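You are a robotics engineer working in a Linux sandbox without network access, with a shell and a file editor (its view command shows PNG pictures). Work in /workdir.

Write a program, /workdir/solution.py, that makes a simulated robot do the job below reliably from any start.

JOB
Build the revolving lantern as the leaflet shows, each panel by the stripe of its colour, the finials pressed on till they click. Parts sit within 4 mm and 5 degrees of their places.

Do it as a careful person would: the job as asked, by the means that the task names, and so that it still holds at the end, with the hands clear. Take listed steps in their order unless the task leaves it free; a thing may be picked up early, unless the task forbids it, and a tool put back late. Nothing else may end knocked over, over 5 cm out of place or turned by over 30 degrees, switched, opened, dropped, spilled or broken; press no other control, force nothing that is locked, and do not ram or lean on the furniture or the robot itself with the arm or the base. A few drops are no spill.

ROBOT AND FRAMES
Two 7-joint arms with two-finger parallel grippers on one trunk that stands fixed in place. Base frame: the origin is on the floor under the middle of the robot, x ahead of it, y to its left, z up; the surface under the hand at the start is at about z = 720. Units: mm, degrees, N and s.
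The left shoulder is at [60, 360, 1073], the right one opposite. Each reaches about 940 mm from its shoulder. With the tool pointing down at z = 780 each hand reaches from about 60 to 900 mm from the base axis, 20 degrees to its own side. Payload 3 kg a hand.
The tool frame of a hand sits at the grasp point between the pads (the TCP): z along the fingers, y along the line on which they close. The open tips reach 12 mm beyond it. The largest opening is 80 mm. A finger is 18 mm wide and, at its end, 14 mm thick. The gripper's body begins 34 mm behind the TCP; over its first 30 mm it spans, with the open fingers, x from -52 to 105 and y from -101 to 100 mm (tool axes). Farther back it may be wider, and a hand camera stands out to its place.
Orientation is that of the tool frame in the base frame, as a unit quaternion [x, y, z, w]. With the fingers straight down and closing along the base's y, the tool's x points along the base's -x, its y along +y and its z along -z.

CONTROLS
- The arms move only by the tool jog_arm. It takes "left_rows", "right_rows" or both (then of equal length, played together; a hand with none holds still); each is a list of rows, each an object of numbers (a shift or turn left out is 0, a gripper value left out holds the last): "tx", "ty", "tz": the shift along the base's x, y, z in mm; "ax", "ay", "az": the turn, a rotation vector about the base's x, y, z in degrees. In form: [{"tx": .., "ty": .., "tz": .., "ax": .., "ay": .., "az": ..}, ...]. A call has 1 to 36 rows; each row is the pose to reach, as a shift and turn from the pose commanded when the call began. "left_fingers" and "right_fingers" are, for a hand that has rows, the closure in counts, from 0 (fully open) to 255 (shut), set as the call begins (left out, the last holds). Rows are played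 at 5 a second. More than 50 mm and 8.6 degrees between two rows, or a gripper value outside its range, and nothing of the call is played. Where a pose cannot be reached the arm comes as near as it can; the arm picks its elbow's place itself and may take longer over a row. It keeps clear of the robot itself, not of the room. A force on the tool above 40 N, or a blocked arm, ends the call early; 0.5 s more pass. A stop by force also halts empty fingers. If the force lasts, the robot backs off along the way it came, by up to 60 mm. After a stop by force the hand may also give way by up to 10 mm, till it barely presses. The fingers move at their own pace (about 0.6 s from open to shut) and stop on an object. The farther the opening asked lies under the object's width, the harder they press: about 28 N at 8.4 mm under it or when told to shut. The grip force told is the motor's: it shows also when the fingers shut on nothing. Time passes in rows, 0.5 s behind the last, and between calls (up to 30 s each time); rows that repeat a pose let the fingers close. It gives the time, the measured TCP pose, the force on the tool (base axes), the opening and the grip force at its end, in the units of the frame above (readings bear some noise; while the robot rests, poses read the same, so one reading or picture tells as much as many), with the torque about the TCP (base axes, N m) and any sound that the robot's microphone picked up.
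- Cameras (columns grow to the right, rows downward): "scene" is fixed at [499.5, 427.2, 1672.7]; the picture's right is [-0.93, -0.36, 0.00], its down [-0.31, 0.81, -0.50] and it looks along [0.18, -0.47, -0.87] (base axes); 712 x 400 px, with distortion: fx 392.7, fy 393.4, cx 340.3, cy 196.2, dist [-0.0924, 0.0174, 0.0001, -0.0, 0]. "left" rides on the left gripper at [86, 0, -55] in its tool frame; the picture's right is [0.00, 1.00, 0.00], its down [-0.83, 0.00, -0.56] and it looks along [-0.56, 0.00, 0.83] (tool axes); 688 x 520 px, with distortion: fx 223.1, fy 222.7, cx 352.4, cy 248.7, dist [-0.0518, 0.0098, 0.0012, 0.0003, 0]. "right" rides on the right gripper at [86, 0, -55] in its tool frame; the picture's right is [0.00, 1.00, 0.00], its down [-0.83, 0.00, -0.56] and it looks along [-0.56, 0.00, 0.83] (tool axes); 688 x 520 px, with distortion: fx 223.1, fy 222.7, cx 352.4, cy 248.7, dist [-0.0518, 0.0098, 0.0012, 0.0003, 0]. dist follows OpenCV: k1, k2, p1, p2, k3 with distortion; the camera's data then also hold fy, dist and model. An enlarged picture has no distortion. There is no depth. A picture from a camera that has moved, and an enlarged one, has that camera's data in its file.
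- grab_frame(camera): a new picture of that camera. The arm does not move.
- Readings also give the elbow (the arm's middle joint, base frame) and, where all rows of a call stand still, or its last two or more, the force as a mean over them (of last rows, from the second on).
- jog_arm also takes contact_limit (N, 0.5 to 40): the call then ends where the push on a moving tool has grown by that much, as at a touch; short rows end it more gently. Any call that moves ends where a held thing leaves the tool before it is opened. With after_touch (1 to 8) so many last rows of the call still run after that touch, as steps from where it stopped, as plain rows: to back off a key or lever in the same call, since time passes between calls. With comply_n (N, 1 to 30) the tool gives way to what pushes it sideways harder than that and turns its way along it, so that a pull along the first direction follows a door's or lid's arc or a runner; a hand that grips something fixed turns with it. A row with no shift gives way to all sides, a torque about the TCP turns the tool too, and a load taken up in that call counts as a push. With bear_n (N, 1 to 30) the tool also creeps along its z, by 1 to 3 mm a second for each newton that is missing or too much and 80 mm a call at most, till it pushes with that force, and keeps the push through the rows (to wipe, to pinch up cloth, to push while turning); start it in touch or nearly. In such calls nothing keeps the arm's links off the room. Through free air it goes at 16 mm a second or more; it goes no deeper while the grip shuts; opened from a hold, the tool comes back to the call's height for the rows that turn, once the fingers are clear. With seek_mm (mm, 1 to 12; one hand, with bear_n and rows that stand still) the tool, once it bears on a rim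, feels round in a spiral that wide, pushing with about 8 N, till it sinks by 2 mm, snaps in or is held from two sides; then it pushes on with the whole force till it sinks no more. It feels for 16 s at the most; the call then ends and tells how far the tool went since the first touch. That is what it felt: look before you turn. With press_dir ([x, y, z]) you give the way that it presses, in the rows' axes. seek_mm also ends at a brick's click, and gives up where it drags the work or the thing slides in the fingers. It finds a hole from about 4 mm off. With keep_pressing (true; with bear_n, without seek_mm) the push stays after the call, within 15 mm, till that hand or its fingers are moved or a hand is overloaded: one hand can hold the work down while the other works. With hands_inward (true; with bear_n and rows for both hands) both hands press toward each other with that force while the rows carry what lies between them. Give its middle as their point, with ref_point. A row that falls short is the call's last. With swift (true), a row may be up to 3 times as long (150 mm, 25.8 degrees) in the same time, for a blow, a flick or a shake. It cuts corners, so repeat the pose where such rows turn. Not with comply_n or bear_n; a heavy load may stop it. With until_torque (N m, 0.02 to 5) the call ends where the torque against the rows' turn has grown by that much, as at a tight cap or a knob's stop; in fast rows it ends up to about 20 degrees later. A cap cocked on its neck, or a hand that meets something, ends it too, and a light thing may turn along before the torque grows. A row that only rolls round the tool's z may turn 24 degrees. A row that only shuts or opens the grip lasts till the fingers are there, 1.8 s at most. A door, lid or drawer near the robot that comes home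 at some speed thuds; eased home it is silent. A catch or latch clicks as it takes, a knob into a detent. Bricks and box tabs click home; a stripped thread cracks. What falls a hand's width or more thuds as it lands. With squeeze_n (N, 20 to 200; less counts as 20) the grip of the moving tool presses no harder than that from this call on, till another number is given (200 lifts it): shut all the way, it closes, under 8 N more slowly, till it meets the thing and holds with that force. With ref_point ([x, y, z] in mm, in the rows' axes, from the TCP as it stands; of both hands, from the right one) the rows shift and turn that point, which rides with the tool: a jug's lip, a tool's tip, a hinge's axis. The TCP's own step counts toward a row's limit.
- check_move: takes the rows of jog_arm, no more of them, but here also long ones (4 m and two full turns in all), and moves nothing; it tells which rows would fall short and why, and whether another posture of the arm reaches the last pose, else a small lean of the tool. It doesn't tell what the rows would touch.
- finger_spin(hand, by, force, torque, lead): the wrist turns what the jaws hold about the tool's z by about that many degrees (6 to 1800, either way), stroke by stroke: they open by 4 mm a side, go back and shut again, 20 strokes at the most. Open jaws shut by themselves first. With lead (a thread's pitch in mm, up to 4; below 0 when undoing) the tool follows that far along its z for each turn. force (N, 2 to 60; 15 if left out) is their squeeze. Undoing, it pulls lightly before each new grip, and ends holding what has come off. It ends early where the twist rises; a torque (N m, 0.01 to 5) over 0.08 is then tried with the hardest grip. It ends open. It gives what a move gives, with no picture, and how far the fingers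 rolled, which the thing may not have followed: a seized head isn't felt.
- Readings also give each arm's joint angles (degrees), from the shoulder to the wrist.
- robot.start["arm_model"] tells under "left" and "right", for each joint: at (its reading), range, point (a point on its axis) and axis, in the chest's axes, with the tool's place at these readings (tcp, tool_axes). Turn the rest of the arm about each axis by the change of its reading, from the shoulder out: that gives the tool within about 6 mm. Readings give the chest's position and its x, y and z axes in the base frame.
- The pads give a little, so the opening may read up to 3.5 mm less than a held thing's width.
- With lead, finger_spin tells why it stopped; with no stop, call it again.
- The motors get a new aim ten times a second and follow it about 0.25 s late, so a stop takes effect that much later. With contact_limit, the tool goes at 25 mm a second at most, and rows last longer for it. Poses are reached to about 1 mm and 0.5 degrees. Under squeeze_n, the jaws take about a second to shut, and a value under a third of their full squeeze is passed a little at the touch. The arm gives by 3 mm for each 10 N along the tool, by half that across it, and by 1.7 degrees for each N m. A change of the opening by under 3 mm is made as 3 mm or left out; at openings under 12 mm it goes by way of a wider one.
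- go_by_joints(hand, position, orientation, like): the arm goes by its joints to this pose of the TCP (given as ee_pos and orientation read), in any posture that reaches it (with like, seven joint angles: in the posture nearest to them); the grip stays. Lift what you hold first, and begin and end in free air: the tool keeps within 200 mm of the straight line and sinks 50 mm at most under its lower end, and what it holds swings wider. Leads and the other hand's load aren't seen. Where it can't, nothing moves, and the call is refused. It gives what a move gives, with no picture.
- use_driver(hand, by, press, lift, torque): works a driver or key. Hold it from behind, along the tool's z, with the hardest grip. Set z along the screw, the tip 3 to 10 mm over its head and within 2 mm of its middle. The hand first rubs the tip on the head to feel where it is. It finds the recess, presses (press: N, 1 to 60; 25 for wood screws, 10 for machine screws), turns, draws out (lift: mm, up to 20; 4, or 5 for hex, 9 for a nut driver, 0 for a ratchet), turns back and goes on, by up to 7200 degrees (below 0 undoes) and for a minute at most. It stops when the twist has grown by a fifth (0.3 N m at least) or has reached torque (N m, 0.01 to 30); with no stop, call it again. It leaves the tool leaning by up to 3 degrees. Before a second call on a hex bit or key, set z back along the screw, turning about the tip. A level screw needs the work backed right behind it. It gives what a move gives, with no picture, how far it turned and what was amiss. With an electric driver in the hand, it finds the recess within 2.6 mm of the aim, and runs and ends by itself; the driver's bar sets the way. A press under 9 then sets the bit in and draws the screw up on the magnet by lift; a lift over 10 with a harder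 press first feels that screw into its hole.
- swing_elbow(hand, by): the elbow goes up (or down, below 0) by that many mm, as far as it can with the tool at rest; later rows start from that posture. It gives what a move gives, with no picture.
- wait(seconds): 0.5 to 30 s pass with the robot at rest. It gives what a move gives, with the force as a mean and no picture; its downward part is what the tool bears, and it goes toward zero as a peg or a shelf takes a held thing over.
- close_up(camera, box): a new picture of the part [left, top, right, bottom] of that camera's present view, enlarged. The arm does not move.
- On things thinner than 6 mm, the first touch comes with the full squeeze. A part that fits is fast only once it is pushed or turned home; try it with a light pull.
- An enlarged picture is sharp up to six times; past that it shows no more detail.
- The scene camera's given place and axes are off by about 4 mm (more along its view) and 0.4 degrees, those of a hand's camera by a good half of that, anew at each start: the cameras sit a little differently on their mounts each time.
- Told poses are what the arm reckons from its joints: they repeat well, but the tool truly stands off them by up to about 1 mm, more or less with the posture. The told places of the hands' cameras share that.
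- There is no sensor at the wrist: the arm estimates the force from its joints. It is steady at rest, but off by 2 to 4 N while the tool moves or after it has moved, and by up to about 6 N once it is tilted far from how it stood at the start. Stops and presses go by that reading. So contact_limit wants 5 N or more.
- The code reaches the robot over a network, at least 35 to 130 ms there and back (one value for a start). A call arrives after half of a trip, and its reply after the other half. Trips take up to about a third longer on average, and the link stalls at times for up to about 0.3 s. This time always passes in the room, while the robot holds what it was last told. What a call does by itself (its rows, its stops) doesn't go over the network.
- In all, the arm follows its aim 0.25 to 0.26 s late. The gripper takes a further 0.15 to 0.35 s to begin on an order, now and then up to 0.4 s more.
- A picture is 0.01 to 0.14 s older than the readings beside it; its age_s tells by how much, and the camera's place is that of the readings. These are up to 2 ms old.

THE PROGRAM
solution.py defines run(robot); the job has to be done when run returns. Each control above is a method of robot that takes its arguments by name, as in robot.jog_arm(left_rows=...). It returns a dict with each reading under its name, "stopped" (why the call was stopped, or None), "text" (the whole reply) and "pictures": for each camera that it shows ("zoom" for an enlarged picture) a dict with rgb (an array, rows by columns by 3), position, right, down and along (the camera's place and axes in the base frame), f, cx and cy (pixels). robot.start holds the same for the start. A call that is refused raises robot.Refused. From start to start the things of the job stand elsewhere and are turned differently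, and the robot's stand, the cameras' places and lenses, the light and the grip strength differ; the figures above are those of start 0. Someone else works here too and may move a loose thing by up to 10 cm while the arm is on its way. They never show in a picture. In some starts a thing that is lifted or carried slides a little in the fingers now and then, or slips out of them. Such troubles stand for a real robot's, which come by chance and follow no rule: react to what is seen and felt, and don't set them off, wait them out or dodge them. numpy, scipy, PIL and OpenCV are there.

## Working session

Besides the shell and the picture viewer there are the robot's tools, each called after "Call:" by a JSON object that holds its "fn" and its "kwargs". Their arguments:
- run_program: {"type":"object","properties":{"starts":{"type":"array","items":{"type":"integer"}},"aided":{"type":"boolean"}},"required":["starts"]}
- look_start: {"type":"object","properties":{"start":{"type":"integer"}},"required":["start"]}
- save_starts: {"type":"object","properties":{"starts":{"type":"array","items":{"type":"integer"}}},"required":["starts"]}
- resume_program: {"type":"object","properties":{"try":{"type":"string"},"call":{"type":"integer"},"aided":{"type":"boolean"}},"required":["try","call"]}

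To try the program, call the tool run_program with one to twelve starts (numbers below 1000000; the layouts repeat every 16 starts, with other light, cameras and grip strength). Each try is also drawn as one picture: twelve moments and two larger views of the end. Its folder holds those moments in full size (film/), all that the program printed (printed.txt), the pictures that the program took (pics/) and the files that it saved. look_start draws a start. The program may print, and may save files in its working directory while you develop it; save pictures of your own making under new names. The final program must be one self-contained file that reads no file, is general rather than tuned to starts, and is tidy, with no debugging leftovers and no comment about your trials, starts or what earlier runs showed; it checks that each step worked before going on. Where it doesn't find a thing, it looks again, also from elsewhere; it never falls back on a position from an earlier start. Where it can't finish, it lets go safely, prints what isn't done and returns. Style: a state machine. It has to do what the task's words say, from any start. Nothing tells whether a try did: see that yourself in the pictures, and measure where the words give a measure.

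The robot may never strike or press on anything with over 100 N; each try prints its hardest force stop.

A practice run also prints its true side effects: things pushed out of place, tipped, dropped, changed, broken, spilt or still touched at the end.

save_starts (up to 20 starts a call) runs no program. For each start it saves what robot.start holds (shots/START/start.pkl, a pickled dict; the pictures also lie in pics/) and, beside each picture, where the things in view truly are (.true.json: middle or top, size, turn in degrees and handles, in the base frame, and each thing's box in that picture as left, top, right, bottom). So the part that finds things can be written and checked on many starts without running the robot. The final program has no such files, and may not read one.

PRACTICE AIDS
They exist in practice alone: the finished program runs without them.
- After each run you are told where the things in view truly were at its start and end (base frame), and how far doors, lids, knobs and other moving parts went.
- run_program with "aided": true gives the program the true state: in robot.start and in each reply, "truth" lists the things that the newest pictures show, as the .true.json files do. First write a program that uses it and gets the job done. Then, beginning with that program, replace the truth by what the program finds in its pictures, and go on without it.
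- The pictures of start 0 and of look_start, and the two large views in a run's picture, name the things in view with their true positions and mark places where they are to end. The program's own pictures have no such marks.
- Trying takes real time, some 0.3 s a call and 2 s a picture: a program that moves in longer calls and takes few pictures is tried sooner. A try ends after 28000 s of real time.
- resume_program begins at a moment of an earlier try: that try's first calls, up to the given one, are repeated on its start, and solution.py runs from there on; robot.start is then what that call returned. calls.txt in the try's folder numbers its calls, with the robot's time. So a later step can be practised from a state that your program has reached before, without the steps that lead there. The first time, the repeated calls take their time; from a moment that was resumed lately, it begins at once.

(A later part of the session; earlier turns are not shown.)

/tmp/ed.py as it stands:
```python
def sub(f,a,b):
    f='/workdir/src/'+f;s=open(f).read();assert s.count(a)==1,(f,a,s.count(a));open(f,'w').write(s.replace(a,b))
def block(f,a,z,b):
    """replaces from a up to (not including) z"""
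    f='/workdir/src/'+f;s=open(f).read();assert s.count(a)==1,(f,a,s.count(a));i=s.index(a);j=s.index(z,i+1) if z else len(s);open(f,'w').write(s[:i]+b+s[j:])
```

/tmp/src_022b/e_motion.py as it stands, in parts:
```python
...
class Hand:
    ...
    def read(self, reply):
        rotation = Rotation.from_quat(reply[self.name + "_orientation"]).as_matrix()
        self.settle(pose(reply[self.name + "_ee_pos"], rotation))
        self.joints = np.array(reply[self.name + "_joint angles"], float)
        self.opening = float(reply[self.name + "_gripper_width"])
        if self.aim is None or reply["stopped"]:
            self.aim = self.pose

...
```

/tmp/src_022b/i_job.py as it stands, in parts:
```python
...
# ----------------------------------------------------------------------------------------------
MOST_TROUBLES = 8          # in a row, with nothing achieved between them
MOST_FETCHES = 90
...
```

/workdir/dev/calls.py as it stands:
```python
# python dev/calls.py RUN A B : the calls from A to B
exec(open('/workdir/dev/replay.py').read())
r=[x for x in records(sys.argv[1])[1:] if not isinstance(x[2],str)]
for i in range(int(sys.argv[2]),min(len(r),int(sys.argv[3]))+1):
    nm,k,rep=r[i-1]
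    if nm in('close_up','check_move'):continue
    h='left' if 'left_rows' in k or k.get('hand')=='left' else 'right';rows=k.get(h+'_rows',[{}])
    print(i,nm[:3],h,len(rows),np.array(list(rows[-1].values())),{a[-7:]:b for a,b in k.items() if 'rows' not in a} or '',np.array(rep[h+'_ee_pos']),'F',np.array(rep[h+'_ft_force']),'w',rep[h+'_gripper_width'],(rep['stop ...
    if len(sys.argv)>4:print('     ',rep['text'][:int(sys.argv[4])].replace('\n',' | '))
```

```bash
cd /workdir; for r in 018_start17 019_start36 019_start37 022_start45 022_start48 022_start50 022_start52 022_start53 022_start55; do echo == $r; grep -B3 -A12 slipped runs/$r/log.txt | grep -E "task|slipped|found|PRINT|grip" | head -5| cut -c1-130; n=$(grep slipped runs/$r/log.txt | head -1 | sed 's/#//; s/ .*//'); python dev/calls.py $r $n $n | cut -c1-170; done
```

```text
== 018_start17
#260 grip width 18.90 off [ 0.3 -0.  -0.8]
#262 PRINT Trouble: a post has slipped out of the fingers.
262 jog right 18 [  48.3 -407.2    0.6   -0.3   -0.1   -1.4]  [ 740.3   23.9 1065.1] F [-0.5 -1.   1.4] w 0.0 row 9 (right hand): the held thing left the tool; thud
== 019_start36
#195 grip width 18.80 off [0.2 0.5 0.4]
#197 PRINT Trouble: a post has slipped out of the fingers.
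#208 found post [-96.  240.3   8.2] tilt 90
#208 task post [-144.5  300.2   79.2] tilt 0 right c3.4 to [57.8 57.9  7.9] tilt 0 z [ 0.3  3.4 -9.4] [-0.   3.5 -9.4] t=394 real=
#213 grip width 18.50 off [ 0.1 -0.2  0.5]
197 jog right 15 [ 202.4 -142.5    0.3   -0.2    0.2  -90.9]  [665.2  -5.2 940.1] F [-0.6  0.3 -2.3] w 0.0 row 4 (right hand): the held thing left the tool; 
== 019_start37
#471 grip width 25.40 off [ 0.  -0.3  0.6]
#472 PRINT Trouble: a crown has slipped out of the fingers.
#483 found crown [  0.5 269.3  11.6] tilt 0
#483 task crown [  0.5 269.3  11.6] tilt 0 left c8.3 to [-42.8   2.1 147.2] tilt 0 z [ 0.   3.4 -9.4] [ 3.4  0.  -9.4] t=894 real=
#488 grip width 25.40 off [-0.2  0.1  0.4]
472 jog left 5 [-0.1  0.  40.   0.   0.   0. ] {'t_limit': 14.0} [749.5  91.6 786.3] F [-0.2  1.3 -0.1] w 15.6 row 5 (left hand): the held thing left the tool;  
== 022_start45
#70 grip width 16.60 off [-0.1 -0.2 -0. ]
#74 PRINT Trouble: a finial has slipped out of the fingers.
#86 found finial [-170.6 -196.     6.5] tilt 87 q 0.82
74 jog right 3 [  0.   0. -30.   0.   0.   0.] {'t_limit': 7.0} [ 686.7 -259.7  775.9] F [-1.1 -0.2  2. ] w 0.0 row 2 (right hand): the held thing left the tool; 
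== 022_start48
#58 grip width 24.40 off [-0.2 -0.7 -0.2]
#60 PRINT Trouble: a finial has slipped out of the fingers.
#72 found finial [-121.    -6.5    7.8] tilt 87 q 0.83
60 jog left 17 [-70.4 -97.2  -1.6   0.7   1.6  98. ]  [633.  -95.3 853.6] F [-1.   0.9  1. ] w 0.0 row 5 (left hand): the held thing left the tool;  thud
== 022_start50
#421 grip width 25.10 off [-0.   0.2  0.5]
#422 PRINT Trouble: a crown has slipped out of the fingers.
#433 found crown [ -3.7 269.6  11.7] tilt 0 q 0.77
#441 task crown [ -3.7 269.6  11.7] tilt 0 left c2.1 to [-29.3  -0.5 147.6] tilt 0 z [  0.  -0. -10.] [  0.   0. -10.] t=746 real=
#446 grip width 25.10 off [-0.5  0.   0.1]
422 jog left 5 [-0.1  0.  40.   0.   0.   0. ] {'t_limit': 14.0} [699.8 291.6 789.2] F [ 0.6 -0.8 -0.7] w 0.0 row 5 (left hand): the held thing left the tool;  
== 022_start52
#35 grip width 16.20 off [-0.1  0.1  0.9]
#37 PRINT Trouble: a finial has slipped out of the fingers.
#48 found finial [-198.9 -102.4    7.7] tilt 86 q 0.87
#58 task finial [-198.9 -102.4    7.7] tilt 86 right c9.3 to [-182.6  -21.7    2.9] tilt 14 z [ 2.1 -6.4 -7.4] [ 5.   1.3 -8.6] t=
37 jog right 23 [-52.6  33.4  66.5 -75.7  61.7 132.8]  [ 601.5 -232.3  851.1] F [ 2.2  1.2 -2.1] w 0.0 row 12 (right hand): the held thing left the tool thud
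== 022_start53
#234 grip width 18.70 off [0.5 0.1 0. ]
#236 PRINT Trouble: a post has slipped out of the fingers.
#248 found post [-44.9 133.9  77.5] tilt 0 q 0.70
#256 task post [-44.9 133.9  77.5] tilt 0 right c3.7 to [13.6 57.4  8.3] tilt 0 z [ 2.7  2.  -9.4] [-0.   3.4 -9.4] t=515 real=103
236 jog right 19 [ 158.1 -192.9    0.9   -0.1    0.2  -90.1]  [ 790.1  -70.8 1018.5] F [ 0.8 -1.5 -1.8] w 0.0 row 12 (right hand): the held thing left the tool thud
== 022_start55
#32 grip width 16.00 off [-0.3 -0.   0.1]
#34 PRINT Trouble: a finial has slipped out of the fingers.
#46 found finial [-144.7  119.3    8.6] tilt 90 q 0.83
34 jog left 18 [-72.7 -35.1   4.4  25.9 -74.8  18.3]  [579.  -17.  850.6] F [-0.3  0.1 -0.6] w 0.0 row 16 (left hand): the held thing left the tool; 
```

```bash
cd /workdir; python - <<'E'
exec(open('/workdir/dev/ed.py').read())
sub('i_job.py','MOST_TROUBLES = 8          #','MOST_TROUBLES = 12         #')
E
python dev/build.py dev; cp -r src /tmp/src_025
```

```text
2665 lines
```

Call:
{"fn": "run_program", "kwargs": {"starts": [56,57,58,59,60,61,62,63,65,67,70,71]}}

```text
start 56: the program ran to its end; ended at 1035 s after 596 calls; force stops 0; side effects: none; picture: runs/025_start56/film.png
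truly, at the start (base frame, mm): lantern post middle [665.0, 320.0, 811.0], turned -90.0 degrees; red lantern panel middle [832.0, -255.0, 791.0], turned -90.0 degrees; lantern post middle [665.0, 270.0, 811.0], turned -90.0 degrees; yellow lantern panel middle [767.0, -255.0, 791.0], turned -90.0 degrees; lantern post middle [665.0, 220.0, 811.0], turned -90.0 degrees; red lantern panel middle [767.0, -392.0, 791.0], turned -90.0 degrees; lantern post middle [665.0, 170.0, 811.0], turned -90.0 degrees; yellow lantern panel middle [832.0, -392.0, 791.0], turned -90.0 degrees; battery tea light middle [893.0, -170.0, 749.0], turned 147.0 degrees; battery tea light middle [592.0, -330.0, 737.0], turned -40.0 degrees; lantern spindle middle [665.0, 370.0, 791.0], turned -90.0 degrees; carp carousel middle [692.0, -198.0, 766.0], turned 61.0 degrees; lantern crown middle [810.0, 240.0, 744.0], turned -90.0 degrees; gilt finial middle [687.0, 43.0, 741.0], turned 126.0 degrees; gilt finial middle [660.0, -18.0, 741.0], turned 165.0 degrees; gilt finial middle [660.0, -60.0, 744.0], turned -90.0 degrees
truly, at the end (base frame, mm): lantern post middle [750.0, 27.0, 819.0], turned -90.0 degrees; red lantern panel middle [751.0, -31.0, 819.0], turned 90.0 degrees; lantern post middle [866.0, -89.0, 819.0], turned -90.0 degrees; yellow lantern panel middle [807.0, -88.0, 819.0], turned 180.0 degrees; lantern post middle [750.0, -88.0, 819.0], turned -90.0 degrees; red lantern panel middle [866.0, -30.0, 819.0], turned -90.0 degrees; lantern post middle [866.0, 27.0, 819.0], turned 180.0 degrees; yellow lantern panel middle [807.0, 26.0, 819.0], turned 0.0 degrees; battery tea light middle [808.0, -61.0, 771.0], turned 98.0 degrees; lantern spindle middle [808.0, -31.0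, 798.0], turned -76.0 degrees; carp carousel middle [808.0, -31.0, 838.0], turned 75.0 degrees; lantern crown middle [808.0, -31.0, 884.0], turned -90.0 degrees; gilt finial middle [750.0, -88.0, 901.0], turned -3.0 degrees; gilt finial middle [866.0, 27.0, 901.0], turned -167.0 degrees; gilt finial middle [866.0, -89.0, 901.0], turned -117.0 degrees; gilt finial middle [750.0, 27.0, 901.0], turned -178.0 degrees
Trouble: a post has slipped out of the fingers.
The lantern is built.

start 57: the program ran to its end; ended at 764 s after 457 calls; force stops 9, the hardest at 60 N; side effects: lantern foot tipped; lantern foot on the floor; lantern lamp0 on the floor; lantern lamp1 on the floor; lantern spindle on the floor; picture: runs/025_start57/film.png
truly, at the start (base frame, mm): lantern post middle [665.0, 220.0, 811.0], turned -90.0 degrees; red lantern panel middle [832.0, -355.0, 791.0], turned -90.0 degrees; lantern post middle [665.0, 170.0, 811.0], turned -90.0 degrees; yellow lantern panel middle [767.0, -355.0, 791.0], turned -90.0 degrees; lantern post middle [665.0, 120.0, 811.0], turned -90.0 degrees; red lantern panel middle [767.0, -492.0, 791.0], turned -90.0 degrees; lantern post middle [665.0, 70.0, 811.0], turned -90.0 degrees; yellow lantern panel middle [832.0, -492.0, 791.0], turned -90.0 degrees; battery tea light middle [898.0, -261.0, 749.0], turned 175.0 degrees; battery tea light middle [588.0, -349.0, 737.0], turned 75.0 degrees; lantern spindle middle [665.0, 270.0, 791.0], turned -90.0 degrees; carp carousel middle [905.0, -477.0, 766.0], turned 30.0 degrees; lantern crown middle [810.0, 140.0, 744.0], turned -90.0 degrees; gilt finial middle [660.0, -40.0, 744.0], turned -90.0 degrees; gilt finial middle [660.0, -100.0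, 744.0], turned -90.0 degrees; gilt finial middle [701.0, -129.0, 741.0], turned 115.0 degrees
truly, at the end (base frame, mm): lantern post middle [665.0, 223.0, 811.0], turned -90.0 degrees; red lantern panel middle [788.0, -310.0, 784.0], turned 91.0 degrees; lantern post middle [665.0, 173.0, 811.0], turned -90.0 degrees; yellow lantern panel middle [760.0, -352.0, 791.0], turned -90.0 degrees; lantern post middle [618.0, 107.0, 747.0], turned 180.0 degrees; red lantern panel middle [760.0, -489.0, 791.0], turned -90.0 degrees; lantern post middle [673.0, 79.0, 811.0], turned -90.0 degrees; yellow lantern panel middle [776.0, -539.0, 788.0], turned 90.0 degrees; battery tea light middle [766.0, -1536.0, 17.0], turned 166.0 degrees; battery tea light middle [94.0, 616.0, 17.0], turned -16.0 degrees; lantern spindle middle [376.0, -87.0, 6.0], turned -24.0 degrees; carp carousel middle [193.0, -82.0, 74.0], turned -10.0 degrees; lantern crown middle [810.0, 142.0, 744.0], turned -90.0 degrees; gilt finial middle [627.0, -278.0, 744.0], turned -110.0 degrees; gilt finial middle [762.0, -138.0, 741.0], turned 152.0 degrees; gilt finial middle [628.0, -149.0, 744.0], turned -171.0 degrees
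Trouble: a carousel has slipped out of the fingers.
Trouble: a carousel doesn't sit in its place.
Trouble: the right hand finds no way to [825. -73. 902.].
Trouble: the right hand finds no way to [825. -73. 902.].
Trouble: a post sticks in its seat.
Trouble: the right hand was stopped: stopped in row 13 (right hand): the force on the tool passed its limit at 41 N (the readings are from after the stop); the commanded pose is now the measured one.
Trouble: the right hand was stopped: stopped in row 3 (right hand): the force on the tool passed its limit at 44 N (the readings are from after the stop); the commanded pose is now the measured one.
Trouble: the right hand was stopped: stopped in row 3 (right hand): the force on the tool passed its limit at 40 N (the readings are from after the stop); the commanded pose is now the measured one.
Trouble: the right hand was stopped: stopped in row 3 (right hand): the force on the tool passed its limit at 60 N (the readings are from after the stop); the commanded pose is now the measured one.
Trouble: the right hand was stopped: stopped in row 3 (right hand): the force on the tool passed its limit at 45 N (the readings are from after the stop); the commanded pose is now the measured one.
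Trouble: the right hand was stopped: stopped in row 3 (right hand): the force on the tool passed its limit at 41 N (the readings are from after the stop); the commanded pose is now the measured one.
Trouble: the right hand was stopped: stopped in row 3 (right hand): the force on the tool passed its limit at 50 N (the readings are from after the stop); the commanded pose is now the measured one.
Trouble: the right hand was stopped: stopped in row 3 (right hand): the force on the tool passed its limit at 51 N (the readings are from after the stop); the commanded pose is now the measured one.
Trouble: the right hand was stopped: stopped in row 4 (right hand): the force on the tool passed its limit at 41 N (the readings are from after the stop); the commanded pose is now the measured one.
Trouble: a finial is lost.
Not in place: post, post, post, post, red panel, yellow panel, yellow panel, red panel, crown, finial, finial, finial, finial.

start 58: the program ran to its end; ended at 887 s after 518 calls; force stops 0; side effects: none; picture: runs/025_start58/film.png
truly, at the start (base frame, mm): lantern post middle [615.0, 170.0, 811.0], turned -90.0 degrees; red lantern panel middle [782.0, -405.0, 791.0], turned -90.0 degrees; lantern post middle [615.0, 120.0, 811.0], turned -90.0 degrees; yellow lantern panel middle [717.0, -405.0, 791.0], turned -90.0 degrees; lantern post middle [615.0, 70.0, 811.0], turned -90.0 degrees; red lantern panel middle [717.0, -542.0, 791.0], turned -90.0 degrees; lantern post middle [615.0, 20.0, 811.0], turned -90.0 degrees; yellow lantern panel middle [782.0, -542.0, 791.0], turned -90.0 degrees; battery tea light middle [547.0, -294.0, 743.0], turned 32.0 degrees; battery tea light middle [547.0, -460.0, 743.0], turned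 32.0 degrees; lantern spindle middle [615.0, 220.0, 791.0], turned -90.0 degrees; carp carousel middle [585.0, -540.0, 766.0], turned -141.0 degrees; lantern crown middle [760.0, 90.0, 744.0], turned -90.0 degrees; gilt finial middle [626.0, -98.0, 741.0], turned 173.0 degrees; gilt finial middle [612.0, -168.0, 741.0], turned -135.0 degrees; gilt finial middle [618.0, -214.0, 741.0], turned 146.0 degrees
truly, at the end (base frame, mm): lantern post middle [702.0, -238.0, 819.0], turned -92.0 degrees; red lantern panel middle [818.0, -180.0, 819.0], turned 90.0 degrees; lantern post middle [818.0, -238.0, 819.0], turned -180.0 degrees; yellow lantern panel middle [761.0, -123.0, 819.0], turned 0.0 degrees; lantern post middle [818.0, -122.0, 819.0], turned -180.0 degrees; red lantern panel middle [703.0, -180.0, 819.0], turned 91.0 degrees; lantern post middle [702.0, -122.0, 819.0], turned -88.0 degrees; yellow lantern panel middle [761.0, -238.0, 819.0], turned 0.0 degrees; battery tea light middle [759.0, -211.0, 771.0], turned 28.0 degrees; battery tea light middle [760.0, -150.0, 771.0], turned 96.0 degrees; lantern spindle middle [760.0, -180.0, 798.0], turned -57.0 degrees; carp carousel middle [759.0, -180.0, 838.0], turned -108.0 degrees; lantern crown middle [759.0, -180.0, 884.0], turned -180.0 degrees; gilt finial middle [818.0, -238.0, 901.0], turned 156.0 degrees; gilt finial middle [818.0, -123.0, 901.0], turned 158.0 degrees; gilt finial middle [702.0, -122.0, 901.0], turned 121.0 degrees
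The lantern is built.

start 59: the program ran to its end; ended at 887 s after 510 calls; force stops 0; side effects: none; picture: runs/025_start59/film.png
truly, at the start (base frame, mm): lantern post middle [615.0, 270.0, 811.0], turned -90.0 degrees; red lantern panel middle [782.0, -305.0, 791.0], turned -90.0 degrees; lantern post middle [615.0, 220.0, 811.0], turned -90.0 degrees; yellow lantern panel middle [717.0, -305.0, 791.0], turned -90.0 degrees; lantern post middle [615.0, 170.0, 811.0], turned -90.0 degrees; red lantern panel middle [717.0, -442.0, 791.0], turned -90.0 degrees; lantern post middle [615.0, 120.0, 811.0], turned -90.0 degrees; yellow lantern panel middle [782.0, -442.0, 791.0], turned -90.0 degrees; battery tea light middle [546.0, -45.0, 743.0], turned 79.0 degrees; battery tea light middle [697.0, -202.0, 749.0], turned -70.0 degrees; lantern spindle middle [615.0, 320.0, 791.0], turned -90.0 degrees; carp carousel middle [656.0, -532.0, 760.0], turned 51.0 degrees; lantern crown middle [760.0, 190.0, 744.0], turned -90.0 degrees; gilt finial middle [649.0, -3.0, 741.0], turned 162.0 degrees; gilt finial middle [610.0, -50.0, 744.0], turned -90.0 degrees; gilt finial middle [642.0, -64.0, 741.0], turned 87.0 degrees
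truly, at the end (base frame, mm): lantern post middle [702.0, -138.0, 819.0], turned -90.0 degrees; red lantern panel middle [702.0, -79.0, 819.0], turned -90.0 degrees; lantern post middle [702.0, -22.0, 819.0], turned 0.0 degrees; yellow lantern panel middle [760.0, -23.0, 819.0], turned 180.0 degrees; lantern post middle [818.0, -138.0, 819.0], turned 179.0 degrees; red lantern panel middle [818.0, -79.0, 819.0], turned -90.0 degrees; lantern post middle [818.0, -22.0, 819.0], turned -177.0 degrees; yellow lantern panel middle [760.0, -137.0, 819.0], turned 0.0 degrees; battery tea light middle [759.0, -112.0, 771.0], turned -63.0 degrees; battery tea light middle [759.0, -49.0, 771.0], turned 9.0 degrees; lantern spindle middle [760.0, -80.0, 798.0], turned -71.0 degrees; carp carousel middle [760.0, -81.0, 838.0], turned 85.0 degrees; lantern crown middle [759.0, -80.0, 884.0], turned -90.0 degrees; gilt finial middle [702.0, -138.0, 901.0], turned 103.0 degrees; gilt finial middle [818.0, -138.0, 901.0], turned -98.0 degrees; gilt finial middle [702.0, -22.0, 901.0], turned -92.0 degrees
The lantern is built.

start 60: the program ran to its end; ended at 894 s after 526 calls; force stops 0; side effects: none; picture: runs/025_start60/film.png
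truly, at the start (base frame, mm): lantern post middle [615.0, 170.0, 811.0], turned -90.0 degrees; red lantern panel middle [782.0, -405.0, 791.0], turned -90.0 degrees; lantern post middle [615.0, 120.0, 811.0], turned -90.0 degrees; yellow lantern panel middle [717.0, -405.0, 791.0], turned -90.0 degrees; lantern post middle [615.0, 70.0, 811.0], turned -90.0 degrees; red lantern panel middle [717.0, -542.0, 791.0], turned -90.0 degrees; lantern post middle [615.0, 20.0, 811.0], turned -90.0 degrees; yellow lantern panel middle [782.0, -542.0, 791.0], turned -90.0 degrees; battery tea light middle [562.0, -120.0, 749.0], turned 178.0 degrees; battery tea light middle [548.0, -239.0, 744.0], turned -28.0 degrees; lantern spindle middle [615.0, 220.0, 791.0], turned -90.0 degrees; carp carousel middle [838.0, -402.0, 766.0], turned -161.0 degrees; lantern crown middle [760.0, 90.0, 744.0], turned -90.0 degrees; gilt finial middle [637.0, -118.0, 741.0], turned -148.0 degrees; gilt finial middle [610.0, -150.0, 744.0], turned -90.0 degrees; gilt finial middle [649.0, -222.0, 741.0], turned 175.0 degrees
truly, at the end (base frame, mm): lantern post middle [702.0, -122.0, 819.0], turned -90.0 degrees; red lantern panel middle [818.0, -180.0, 819.0], turned 90.0 degrees; lantern post middle [818.0, -238.0, 819.0], turned 179.0 degrees; yellow lantern panel middle [761.0, -123.0, 819.0], turned 0.0 degrees; lantern post middle [818.0, -123.0, 819.0], turned 180.0 degrees; red lantern panel middle [703.0, -180.0, 819.0], turned 90.0 degrees; lantern post middle [703.0, -238.0, 819.0], turned -90.0 degrees; yellow lantern panel middle [761.0, -237.0, 819.0], turned 0.0 degrees; battery tea light middle [760.0, -149.0, 771.0], turned 173.0 degrees; battery tea light middle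 [760.0, -211.0, 771.0], turned -172.0 degrees; lantern spindle middle [760.0, -180.0, 798.0], turned -58.0 degrees; carp carousel middle [759.0, -179.0, 838.0], turned -148.0 degrees; lantern crown middle [761.0, -179.0, 884.0], turned 180.0 degrees; gilt finial middle [818.0, -238.0, 901.0], turned -96.0 degrees; gilt finial middle [818.0, -123.0, 901.0], turned -87.0 degrees; gilt finial middle [702.0, -122.0, 901.0], turned 4.0 degrees
The lantern is built.

start 61: the program ran to its end; ended at 915 s after 541 calls; force stops 0; side effects: none; picture: runs/025_start61/film.png
truly, at the start (base frame, mm): lantern post middle [665.0, 270.0, 811.0], turned -90.0 degrees; red lantern panel middle [832.0, -305.0, 791.0], turned -90.0 degrees; lantern post middle [665.0, 220.0, 811.0], turned -90.0 degrees; yellow lantern panel middle [767.0, -305.0, 791.0], turned -90.0 degrees; lantern post middle [665.0, 170.0, 811.0], turned -90.0 degrees; red lantern panel middle [767.0, -442.0, 791.0], turned -90.0 degrees; lantern post middle [665.0, 120.0, 811.0], turned -90.0 degrees; yellow lantern panel middle [832.0, -442.0, 791.0], turned -90.0 degrees; battery tea light middle [617.0, -514.0, 743.0], turned -23.0 degrees; battery tea light middle [591.0, -291.0, 742.0], turned -6.0 degrees; lantern spindle middle [665.0, 320.0, 791.0], turned -90.0 degrees; carp carousel middle [708.0, -426.0, 766.0], turned 14.0 degrees; lantern crown middle [810.0, 190.0, 744.0], turned -90.0 degrees; gilt finial middle [661.0, -11.0, 741.0], turned -101.0 degrees; gilt finial middle [684.0, -47.0, 741.0], turned -163.0 degrees; gilt finial middle [660.0, -110.0, 744.0], turned -90.0 degrees
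truly, at the end (base frame, mm): lantern post middle [751.0, -137.0, 819.0], turned -90.0 degrees; red lantern panel middle [752.0, -79.0, 819.0], turned -90.0 degrees; lantern post middle [751.0, -22.0, 819.0], turned 0.0 degrees; yellow lantern panel middle [808.0, -22.0, 819.0], turned 180.0 degrees; lantern post middle [867.0, -137.0, 819.0], turned 180.0 degrees; red lantern panel middle [866.0, -79.0, 819.0], turned -90.0 degrees; lantern post middle [867.0, -22.0, 819.0], turned 180.0 degrees; yellow lantern panel middle [808.0, -137.0, 819.0], turned 0.0 degrees; battery tea light middle [809.0, -109.0, 771.0], turned 62.0 degrees; battery tea light middle [809.0, -49.0, 771.0], turned 6.0 degrees; lantern spindle middle [809.0, -79.0, 798.0], turned -74.0 degrees; carp carousel middle [808.0, -79.0, 838.0], turned 42.0 degrees; lantern crown middle [808.0, -79.0, 884.0], turned -90.0 degrees; gilt finial middle [751.0, -22.0, 901.0], turned -177.0 degrees; gilt finial middle [867.0, -137.0, 901.0], turned -168.0 degrees; gilt finial middle [867.0, -22.0, 901.0], turned -96.0 degrees
The lantern is built.

start 62: the program ran to its end; ended at 995 s after 583 calls; force stops 0; side effects: none; picture: runs/025_start62/film.png
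truly, at the start (base frame, mm): lantern post middle [665.0, 170.0, 811.0], turned -90.0 degrees; red lantern panel middle [832.0, -405.0, 791.0], turned -90.0 degrees; lantern post middle [665.0, 120.0, 811.0], turned -90.0 degrees; yellow lantern panel middle [767.0, -405.0, 791.0], turned -90.0 degrees; lantern post middle [665.0, 70.0, 811.0], turned -90.0 degrees; red lantern panel middle [767.0, -542.0, 791.0], turned -90.0 degrees; lantern post middle [665.0, 20.0, 811.0], turned -90.0 degrees; yellow lantern panel middle [832.0, -542.0, 791.0], turned -90.0 degrees; battery tea light middle [718.0, -402.0, 749.0], turned 44.0 degrees; battery tea light middle [693.0, -625.0, 737.0], turned -16.0 degrees; lantern spindle middle [665.0, 220.0, 791.0], turned -90.0 degrees; carp carousel middle [590.0, -440.0, 761.0], turned -172.0 degrees; lantern crown middle [810.0, 90.0, 744.0], turned -90.0 degrees; gilt finial middle [661.0, -85.0, 741.0], turned -128.0 degrees; gilt finial middle [707.0, -135.0, 741.0], turned -65.0 degrees; gilt finial middle [694.0, -259.0, 741.0], turned -104.0 degrees
truly, at the end (base frame, mm): lantern post middle [751.0, -238.0, 819.0], turned 0.0 degrees; red lantern panel middle [751.0, -180.0, 819.0], turned 90.0 degrees; lantern post middle [751.0, -123.0, 819.0], turned 180.0 degrees; yellow lantern panel middle [808.0, -124.0, 819.0], turned 0.0 degrees; lantern post middle [867.0, -123.0, 819.0], turned 180.0 degrees; red lantern panel middle [866.0, -180.0, 819.0], turned -90.0 degrees; lantern post middle [867.0, -238.0, 819.0], turned 180.0 degrees; yellow lantern panel middle [808.0, -237.0, 819.0], turned 0.0 degrees; battery tea light middle [809.0, -150.0, 771.0], turned 83.0 degrees; lantern spindle middle [809.0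, -180.0, 798.0], turned -72.0 degrees; carp carousel middle [809.0, -180.0, 838.0], turned -149.0 degrees; lantern crown middle [809.0, -180.0, 884.0], turned -90.0 degrees; gilt finial middle [751.0, -238.0, 901.0], turned -177.0 degrees; gilt finial middle [751.0, -123.0, 901.0], turned -157.0 degrees; gilt finial middle [867.0, -238.0, 901.0], turned 164.0 degrees; gilt finial middle [867.0, -123.0, 901.0], turned -84.0 degrees
Trouble: a post has slipped out of the fingers.
The lantern is built.

start 63: the program ran to its end; ended at 908 s after 562 calls; force stops 0; side effects: none; picture: runs/025_start63/film.png
truly, at the start (base frame, mm): lantern post middle [665.0, 270.0, 811.0], turned -90.0 degrees; red lantern panel middle [832.0, -305.0, 791.0], turned -90.0 degrees; lantern post middle [665.0, 220.0, 811.0], turned -90.0 degrees; yellow lantern panel middle [767.0, -305.0, 791.0], turned -90.0 degrees; lantern post middle [665.0, 170.0, 811.0], turned -90.0 degrees; red lantern panel middle [767.0, -442.0, 791.0], turned -90.0 degrees; lantern post middle [665.0, 120.0, 811.0], turned -90.0 degrees; yellow lantern panel middle [832.0, -442.0, 791.0], turned -90.0 degrees; battery tea light middle [638.0, -217.0, 749.0], turned -88.0 degrees; battery tea light middle [850.0, -533.0, 737.0], turned -2.0 degrees; lantern spindle middle [665.0, 320.0, 791.0], turned -90.0 degrees; carp carousel middle [701.0, -536.0, 754.0], turned 130.0 degrees; lantern crown middle [810.0, 190.0, 744.0], turned -90.0 degrees; gilt finial middle [699.0, 17.0, 741.0], turned -137.0 degrees; gilt finial middle [658.0, -2.0, 741.0], turned 172.0 degrees; gilt finial middle [660.0, -110.0, 744.0], turned -90.0 degrees
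truly, at the end (base frame, mm): lantern post middle [751.0, -136.0, 819.0], turned -90.0 degrees; red lantern panel middle [750.0, -78.0, 819.0], turned -90.0 degrees; lantern post middle [750.0, -21.0, 819.0], turned 0.0 degrees; yellow lantern panel middle [807.0, -22.0, 819.0], turned -180.0 degrees; lantern post middle [866.0, -21.0, 819.0], turned -180.0 degrees; red lantern panel middle [865.0, -78.0, 819.0], turned -90.0 degrees; lantern post middle [866.0, -136.0, 819.0], turned -180.0 degrees; yellow lantern panel middle [808.0, -135.0, 819.0], turned 0.0 degrees; battery tea light middle [808.0, -48.0, 771.0], turned -78.0 degrees; battery tea light middle [808.0, -108.0, 771.0], turned -143.0 degrees; lantern spindle middle [808.0, -78.0, 798.0], turned -75.0 degrees; carp carousel middle [807.0, -78.0, 838.0], turned 160.0 degrees; lantern crown middle [808.0, -78.0, 884.0], turned -90.0 degrees; gilt finial middle [751.0, -136.0, 901.0], turned -78.0 degrees; gilt finial middle [750.0, -21.0, 901.0], turned 148.0 degrees; gilt finial middle [866.0, -136.0, 901.0], turned -75.0 degrees
The lantern is built.

start 65: the program ran to its end; ended at 873 s after 539 calls; force stops 0; side effects: none; picture: runs/025_start65/film.png
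truly, at the start (base frame, mm): lantern post middle [665.0, 220.0, 811.0], turned -90.0 degrees; red lantern panel middle [832.0, -355.0, 791.0], turned -90.0 degrees; lantern post middle [665.0, 170.0, 811.0], turned -90.0 degrees; yellow lantern panel middle [767.0, -355.0, 791.0], turned -90.0 degrees; lantern post middle [665.0, 120.0, 811.0], turned -90.0 degrees; red lantern panel middle [767.0, -492.0, 791.0], turned -90.0 degrees; lantern post middle [665.0, 70.0, 811.0], turned -90.0 degrees; yellow lantern panel middle [832.0, -492.0, 791.0], turned -90.0 degrees; battery tea light middle [814.0, -265.0, 749.0], turned 46.0 degrees; battery tea light middle [595.0, -443.0, 743.0], turned 162.0 degrees; lantern spindle middle [665.0, 270.0, 791.0], turned -90.0 degrees; carp carousel middle [614.0, -295.0, 766.0], turned -5.0 degrees; lantern crown middle [810.0, 140.0, 744.0], turned -90.0 degrees; gilt finial middle [660.0, -40.0, 744.0], turned -90.0 degrees; gilt finial middle [665.0, -117.0, 741.0], turned 85.0 degrees; gilt finial middle [660.0, -160.0, 744.0], turned -90.0 degrees
truly, at the end (base frame, mm): lantern post middle [751.0, -187.0, 819.0], turned -90.0 degrees; red lantern panel middle [750.0, -129.0, 819.0], turned -90.0 degrees; lantern post middle [750.0, -72.0, 819.0], turned 0.0 degrees; yellow lantern panel middle [807.0, -73.0, 819.0], turned -180.0 degrees; lantern post middle [866.0, -72.0, 819.0], turned -180.0 degrees; red lantern panel middle [866.0, -130.0, 819.0], turned -90.0 degrees; lantern post middle [867.0, -187.0, 819.0], turned -180.0 degrees; yellow lantern panel middle [808.0, -187.0, 819.0], turned 0.0 degrees; battery tea light middle [808.0, -160.0, 771.0], turned 171.0 degrees; battery tea light middle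 [808.0, -100.0, 771.0], turned -146.0 degrees; lantern spindle middle [809.0, -130.0, 798.0], turned -89.0 degrees; carp carousel middle [808.0, -129.0, 838.0], turned 13.0 degrees; lantern crown middle [808.0, -130.0, 884.0], turned -90.0 degrees; gilt finial middle [750.0, -72.0, 901.0], turned -72.0 degrees; gilt finial middle [751.0, -187.0, 901.0], turned 145.0 degrees; gilt finial middle [867.0, -187.0, 901.0], turned -85.0 degrees
The lantern is built.

start 67: the program ran to its end; ended at 1069 s after 568 calls; force stops 0; side effects: none; picture: runs/025_start67/film.png
truly, at the start (base frame, mm): lantern post middle [665.0, 270.0, 811.0], turned -90.0 degrees; red lantern panel middle [832.0, -305.0, 791.0], turned -90.0 degrees; lantern post middle [665.0, 220.0, 811.0], turned -90.0 degrees; yellow lantern panel middle [767.0, -305.0, 791.0], turned -90.0 degrees; lantern post middle [665.0, 170.0, 811.0], turned -90.0 degrees; red lantern panel middle [767.0, -442.0, 791.0], turned -90.0 degrees; lantern post middle [665.0, 120.0, 811.0], turned -90.0 degrees; yellow lantern panel middle [832.0, -442.0, 791.0], turned -90.0 degrees; battery tea light middle [886.0, -260.0, 749.0], turned 8.0 degrees; battery tea light middle [915.0, -482.0, 749.0], turned -155.0 degrees; lantern spindle middle [665.0, 320.0, 791.0], turned -90.0 degrees; carp carousel middle [635.0, -457.0, 766.0], turned -55.0 degrees; lantern crown middle [810.0, 190.0, 744.0], turned -90.0 degrees; gilt finial middle [696.0, 24.0, 741.0], turned 133.0 degrees; gilt finial middle [690.0, -31.0, 741.0], turned -167.0 degrees; gilt finial middle [681.0, -120.0, 741.0], turned -166.0 degrees
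truly, at the end (base frame, mm): lantern post middle [718.0, -132.0, 819.0], turned -84.0 degrees; red lantern panel middle [827.0, -63.0, 819.0], turned -84.0 degrees; lantern post middle [706.0, -16.0, 819.0], turned 6.0 degrees; yellow lantern panel middle [764.0, -11.0, 819.0], turned -174.0 degrees; lantern post middle [821.0, -4.0, 819.0], turned -173.0 degrees; red lantern panel middle [712.0, -74.0, 819.0], turned 96.0 degrees; lantern post middle [833.0, -120.0, 819.0], turned -174.0 degrees; yellow lantern panel middle [776.0, -126.0, 819.0], turned 6.0 degrees; battery tea light middle [766.0, -37.0, 771.0], turned 118.0 degrees; battery tea light middle [773.0, -98.0, 771.0], turned -100.0 degrees; lantern spindle middle [769.0, -68.0, 798.0], turned -67.0 degrees; carp carousel middle [769.0, -68.0, 838.0], turned -18.0 degrees; lantern crown middle [810.0, 190.0, 744.0], turned -90.0 degrees; gilt finial middle [626.0, -311.0, 744.0], turned -171.0 degrees; gilt finial middle [626.0, 48.0, 744.0], turned -157.0 degrees; gilt finial middle [626.0, -242.0, 744.0], turned 156.0 degrees
Trouble: a red panel doesn't sit in its place.
Trouble: a yellow panel doesn't sit in its place.
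Trouble: a yellow panel has slipped out of the fingers.
Trouble: no red panel can be brought to its place.
Trouble: no red panel can be brought to its place.
Trouble: no red panel can be brought to its place.
Trouble: no red panel can be brought to its place.
Not in place: red panel, crown, finial, finial, finial, finial.

start 70: the program ran to its end; ended at 1062 s after 629 calls; force stops 0; side effects: none; picture: runs/025_start70/film.png
truly, at the start (base frame, mm): lantern post middle [665.0, 220.0, 811.0], turned -90.0 degrees; red lantern panel middle [832.0, -355.0, 791.0], turned -90.0 degrees; lantern post middle [665.0, 170.0, 811.0], turned -90.0 degrees; yellow lantern panel middle [767.0, -355.0, 791.0], turned -90.0 degrees; lantern post middle [665.0, 120.0, 811.0], turned -90.0 degrees; red lantern panel middle [767.0, -492.0, 791.0], turned -90.0 degrees; lantern post middle [665.0, 70.0, 811.0], turned -90.0 degrees; yellow lantern panel middle [832.0, -492.0, 791.0], turned -90.0 degrees; battery tea light middle [649.0, -518.0, 749.0], turned 78.0 degrees; battery tea light middle [596.0, -171.0, 743.0], turned 168.0 degrees; lantern spindle middle [665.0, 270.0, 791.0], turned -90.0 degrees; carp carousel middle [898.0, -436.0, 766.0], turned -44.0 degrees; lantern crown middle [810.0, 140.0, 744.0], turned -90.0 degrees; gilt finial middle [660.0, -40.0, 744.0], turned -90.0 degrees; gilt finial middle [705.0, -124.0, 741.0], turned 121.0 degrees; gilt finial middle [660.0, -160.0, 744.0], turned -90.0 degrees
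truly, at the end (base frame, mm): lantern post middle [750.0, -187.0, 819.0], turned -90.0 degrees; red lantern panel middle [750.0, -129.0, 819.0], turned -90.0 degrees; lantern post middle [750.0, -72.0, 819.0], turned 0.0 degrees; yellow lantern panel middle [807.0, -73.0, 819.0], turned -180.0 degrees; lantern post middle [866.0, -187.0, 819.0], turned -180.0 degrees; red lantern panel middle [866.0, -129.0, 819.0], turned -90.0 degrees; lantern post middle [866.0, -72.0, 819.0], turned -180.0 degrees; yellow lantern panel middle [807.0, -186.0, 819.0], turned 0.0 degrees; battery tea light middle [808.0, -160.0, 771.0], turned -141.0 degrees; lantern spindle middle [808.0, -130.0, 798.0], turned -90.0 degrees; carp carousel middle [808.0, -130.0, 838.0], turned -11.0 degrees; lantern crown middle [807.0, -130.0, 884.0], turned -90.0 degrees; gilt finial middle [866.0, -72.0, 901.0], turned -113.0 degrees; gilt finial middle [866.0, -187.0, 901.0], turned -103.0 degrees; gilt finial middle [750.0, -187.0, 901.0], turned -49.0 degrees; gilt finial middle [750.0, -72.0, 901.0], turned -152.0 degrees
Trouble: a finial has slipped out of the fingers.
Trouble: the right hand finds no way to [ 420. -470. 1120.].
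The lantern is built.

start 71: the program ran to its end; ended at 844 s after 504 calls; force stops 0; side effects: none; picture: runs/025_start71/film.png
truly, at the start (base frame, mm): lantern post middle [615.0, 270.0, 811.0], turned -90.0 degrees; red lantern panel middle [782.0, -305.0, 791.0], turned -90.0 degrees; lantern post middle [615.0, 220.0, 811.0], turned -90.0 degrees; yellow lantern panel middle [717.0, -305.0, 791.0], turned -90.0 degrees; lantern post middle [615.0, 170.0, 811.0], turned -90.0 degrees; red lantern panel middle [717.0, -442.0, 791.0], turned -90.0 degrees; lantern post middle [615.0, 120.0, 811.0], turned -90.0 degrees; yellow lantern panel middle [782.0, -442.0, 791.0], turned -90.0 degrees; battery tea light middle [571.0, 66.0, 749.0], turned -75.0 degrees; battery tea light middle [835.0, -358.0, 749.0], turned 132.0 degrees; lantern spindle middle [615.0, 320.0, 791.0], turned -90.0 degrees; carp carousel middle [566.0, -509.0, 761.0], turned -76.0 degrees; lantern crown middle [760.0, 190.0, 744.0], turned -90.0 degrees; gilt finial middle [639.0, 13.0, 741.0], turned 105.0 degrees; gilt finial middle [635.0, -54.0, 741.0], turned 59.0 degrees; gilt finial middle [610.0, -110.0, 744.0], turned -90.0 degrees
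truly, at the end (base frame, mm): lantern post middle [702.0, -138.0, 819.0], turned -90.0 degrees; red lantern panel middle [702.0, -79.0, 819.0], turned -90.0 degrees; lantern post middle [702.0, -22.0, 819.0], turned 0.0 degrees; yellow lantern panel middle [761.0, -137.0, 819.0], turned 180.0 degrees; lantern post middle [818.0, -138.0, 819.0], turned 179.0 degrees; red lantern panel middle [818.0, -79.0, 819.0], turned -90.0 degrees; lantern post middle [818.0, -22.0, 819.0], turned 179.0 degrees; yellow lantern panel middle [761.0, -21.0, 819.0], turned 0.0 degrees; battery tea light middle [760.0, -49.0, 771.0], turned -76.0 degrees; battery tea light middle [760.0, -111.0, 771.0], turned 141.0 degrees; lantern spindle middle [760.0, -80.0, 798.0], turned -74.0 degrees; carp carousel middle [759.0, -80.0, 838.0], turned -39.0 degrees; lantern crown middle [759.0, -80.0, 884.0], turned -90.0 degrees; gilt finial middle [702.0, -138.0, 901.0], turned 172.0 degrees; gilt finial middle [702.0, -22.0, 901.0], turned -110.0 degrees; gilt finial middle [818.0, -22.0, 901.0], turned -91.0 degrees
The lantern is built.
```

```bash
cd /workdir; grep -n "slipped" runs/025_start57/log.txt; awk '/task carousel/{f=1} f' runs/025_start57/log.txt | cut -c1-200 | head -90
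```

```text
88:#200 PRINT Trouble: a carousel has slipped out of the fingers.
#194 task carousel [  93.5 -346.3   33.5] tilt 0 right c2.6 to [-41.9   0.2  71.8] tilt 0 z [ 4.8 -1.2 -8.7] [ 4.7  1.7 -8.7] t=343 real=581 cpu=64
#196 confirm quality 0.61 moved [ 0.5 -0.5  1.8]
#198 grip width 11.90 off [ 0.5 -0.2  2. ]
   #200 jog_arm stopped=stopped in row 7 (right hand): the held thing left the tool; the comma heard=thud
#200 PRINT Trouble: a carousel has slipped out of the fingers.
#200 recover
#210 find carousel [  63.5 -202.4  210.8] tilt 1 quality 0.00
#210 find carousel [  79.7 -253.3   33.1] tilt 1 score 0.92 quality 0.73
#210 found carousel [  79.7 -253.3   33.1] tilt 1 q 0.73
#218 around red panel [  21.9 -225.5   57. ] tilt 2 q 0.77 n 2
#218 around red panel [ -49.3 -362.8   58.2] tilt 5 q 0.63 n 2
#218 around yellow panel [ -42.9 -225.5   59. ] tilt 2 q 0.71 n 2
#218 around yellow panel [ -32.7 -412.1   54.5] tilt 17 q 0.63 n 2
#218 around carousel [  79.6 -254.4   34.4] tilt 3 q 0.78 n 2
#218 around finial [-182.6 -150.    11.9] tilt 1 q 0.77 n 2
#218 task carousel [  79.7 -253.3   33.1] tilt 1 right c10.7 to [-41.9   0.2  71.8] tilt 0 z [ 1.7 -0.1 -9.9] [ 1.7 -0.  -9.8] t=378 real=646 cpu=72
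#221 confirm quality 0.22 moved [2.4 1.3 0.9]
#229 find carousel [  79.2 -253.1   33.2] tilt 0 quality 0.70
#229 found carousel [  79.2 -253.1   33.2] tilt 0 q 0.70
#229 unblock
#229 task red panel [  21.3 -224.6   57.8] tilt 2 right c5.2 to [ -13.3 -175.3    0.8] tilt 12 z [ -0.3   0.  -10. ] [ 2.1 -0.  -9.8] t=395 real=680 cpu=83
#231 confirm quality 0.50 moved [ 0.3 -0.6  0.1]
#233 grip width 2.40 off [ 0.1 -0.1  0. ]
#250 find red panel [ -32.4 -175.    54.9] tilt 17 quality 0.67
#250 found red panel [ -32.4 -175.    54.9] tilt 17 q 0.67
#259 find yellow panel [ -49.7 -225.1   57. ] tilt 5 quality 0.68
#259 found yellow panel [ -49.7 -225.1   57. ] tilt 5 q 0.68
#259 task carousel [  79.2 -253.1   33.2] tilt 0 right c3.3 to [-41.9   0.2  71.8] tilt 0 z [ 3.7  3.3 -8.7] [ 4.9 -0.9 -8.7] t=455 real=777 cpu=93
#261 confirm quality 0.65 moved [ 0.2 -1.2  1.5]
#263 grip width 11.20 off [ 0.4 -0.6  1.9]
#269 gauge q 0.66 fq 0.72 own [-1.4  0.   2.6 -0.6  1.7 -0.2] whole [-1.  -1.1  0.2  0.1]
#272 gauge q 0.67 fq 0.72 own [ 0.3 -0.6  0.2 -0.4 -0.4  0.1] whole [-0.  -0.3 -0.1  0. ]
#275 lined off [-0.4 -0.1  0.8] turn [ 0.2  0.2 -0. ]
#278 gauge q 0.65 fq 0.72 own [-0.1  0.4 -0.9 -0.1 -0.2 -0.1] whole [-0.1  0.2  0.3  0. ]
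#278 enter depth 4.21 F [-1.9  3.5  1.6]
#280 lower left [0.2 0.5 1.1]
#284 gauge q 0.65 fq 0.73 own [ 2.  -1.4  0.4 -1.6 -5.6 -1. ] whole [ 0.2 -0.1  0.  -0. ]
#284 inspect off 1.45 turned 5.79 at [ 4.4 -1.8 72.6]
#286 elbow by 20.50 left 5.36
#288 gauge q 0.68 fq 0.75 own [ 2.  -0.8  0.6 -0.8 -6.4 -1.2] whole [ 0.2 -0.1  0.4 -0. ]
#288 inspect off 1.20 turned 6.35 at [ 4.7 -0.8 72.9]
#288 PRINT Trouble: a carousel doesn't sit in its place.
#288 recover
#288 task carousel [-41.6  -1.1 107.4] tilt 6 right c0.6 to [-42.6  -1.   72.7] tilt 0 z [ 1.1 -0.2 -9.9] [  0.   0. -10.] t=498 real=855 cpu=97
#291 confirm quality 0.67 moved [-0.   0.4 -1.2]
#293 grip width 11.60 off [-0.4  0.7  0.1]
#299 gauge q 0.63 fq 0.65 own [-1.2 -0.4 -0.6 -1.1  0.3 -0.1] whole [ 0.6 -0.2 -0.2  0.2]
#302 gauge q 0.62 fq 0.65 own [-0.2 -0.3  0.3 -0.4  0.2 -0. ] whole [-0.1  0.  -0.1 -0. ]
#305 lined off [-0.2 -0.2  0.8] turn [-0.4 -0.4 -0. ]
#308 gauge q 0.61 fq 0.66 own [ 0.1  0.3 -0.3  0.3 -0.8  0.1] whole [ 0.1  0.2  0.1 -0.1]
#308 enter depth 4.23 F [-1.9  1.2  0.5]
#310 lower left [-0.  -0.2 -0. ]
#314 gauge q 0.71 fq 0.68 own [-1.   0.4 -0.2 -0.5  0.5  0.7] whole [-0.3  0.  -0.3 -0. ]
#314 inspect off 0.81 turned 0.19 at [-0.8  0.2 72. ]
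#314 task post [-145.1  250.3   78.8] tilt 0 right c2.0 to [15.8 57.2  8.4] tilt 0 z [ 0.   3.4 -9.4] [ 3.4  0.  -9.4] t=535 real=929 cpu=99
#317 confirm quality 0.54 moved [ 0.4  1.4 -0.1]
#319 grip width 18.70 off [ 0.4  0.2 -0.3]
#324 PRINT Trouble: the right hand finds no way to [825. -73. 902.].
#324 recover
#329 PRINT Trouble: the right hand finds no way to [825. -73. 902.].
#329 recover
#337 gauge q 0.58 fq 0.67 own [ 0.6  0.3 -2.4 -2.   1.  -1.1] whole [ 0.4 -0.2 -1.  -0.1]
   #339 jog_arm stopped=stopped in row 3 (right hand): the force on the tool changed by as muc heard=None
#341 gauge q 0.60 fq 0.68 own [-0.4 -0.5 -0.5  1.4  1.2  1. ] whole [ 0.6  0.9 -0.4  0.1]
#345 lined off [-0.2 -0.1  1.4] turn [-0.4 -0.   0.1]
#348 gauge q 0.64 fq 0.71 own [0.4 0.2 1.  0.8 0.1 1.7] whole [-0.6  0.3 -0.2 -0. ]
#348 enter depth 6.64 F [-1.6  1.7  1.1]
   #349 jog_arm stopped=stopped in row 2 (right hand): the force on the tool changed by as muc heard=None
#349 lower left [ 0.5 -0.1 12.5]
#352 gauge q 0.67 fq 0.70 own [ 0.3 -0.1 -0.1  0.3  0.1  0.9] whole [ 0.2 -0.1 -0.1 -0. ]
#354 lower left [ 0.1 -1.1 12.4]
#357 gauge q 0.66 fq 0.70 own [-0.1 -0.4 -0.7  0.8 -0.3  1.9] whole [-0.1 -0.1  0.  -0. ]
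#359 lower left [ 1.   0.3 12.9]
#362 gauge q 0.66 fq 0.71 own [ 0.2 -0.3  0.1  0.3  0.2  1.7] whole [-0.2  0.3 -0.   0. ]
#363 PRINT Trouble: a post sticks in its seat.
#363 recover
   #367 jog_arm stopped=stopped in row 13 (right hand): the force on the tool passed its limit heard=None
#367 PRINT Trouble: the right hand was stopped: stopped in row 13 (right hand): the force on the tool passed its limit at 41 N (the readings are from after the stop); the commanded pose is now the mea
#367 recover
   #369 jog_arm stopped=stopped in row 3 (right hand): the force on the tool passed its limit  heard=None
#369 PRINT Trouble: the right hand was stopped: stopped in row 3 (right hand): the force on the tool passed its limit at 44 N (the readings are from after the stop); the commanded pose is now the meas
#369 recover
   #371 jog_arm stopped=stopped in row 3 (right hand): the force on the tool passed its limit  heard=None
#371 PRINT Trouble: the right hand was stopped: stopped in row 3 (right hand): the force on the tool passed its limit at 40 N (the readings are from after the stop); the commanded pose is now the meas
#371 recover
   #373 jog_arm stopped=stopped in row 3 (right hand): the force on the tool passed its limit  heard=None
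#373 PRINT Trouble: the right hand was stopped: stopped in row 3 (right hand): the force on the tool passed its limit at 60 N (the readings are from after the stop); the commanded pose is now the meas
#373 recover
   #375 jog_arm stopped=stopped in row 3 (right hand): the force on the tool passed its limit  heard=None
#375 PRINT Trouble: the right hand was stopped: stopped in row 3 (right hand): the force on the tool passed its limit at 45 N (the readings are from after the stop); the commanded pose is now the meas
```

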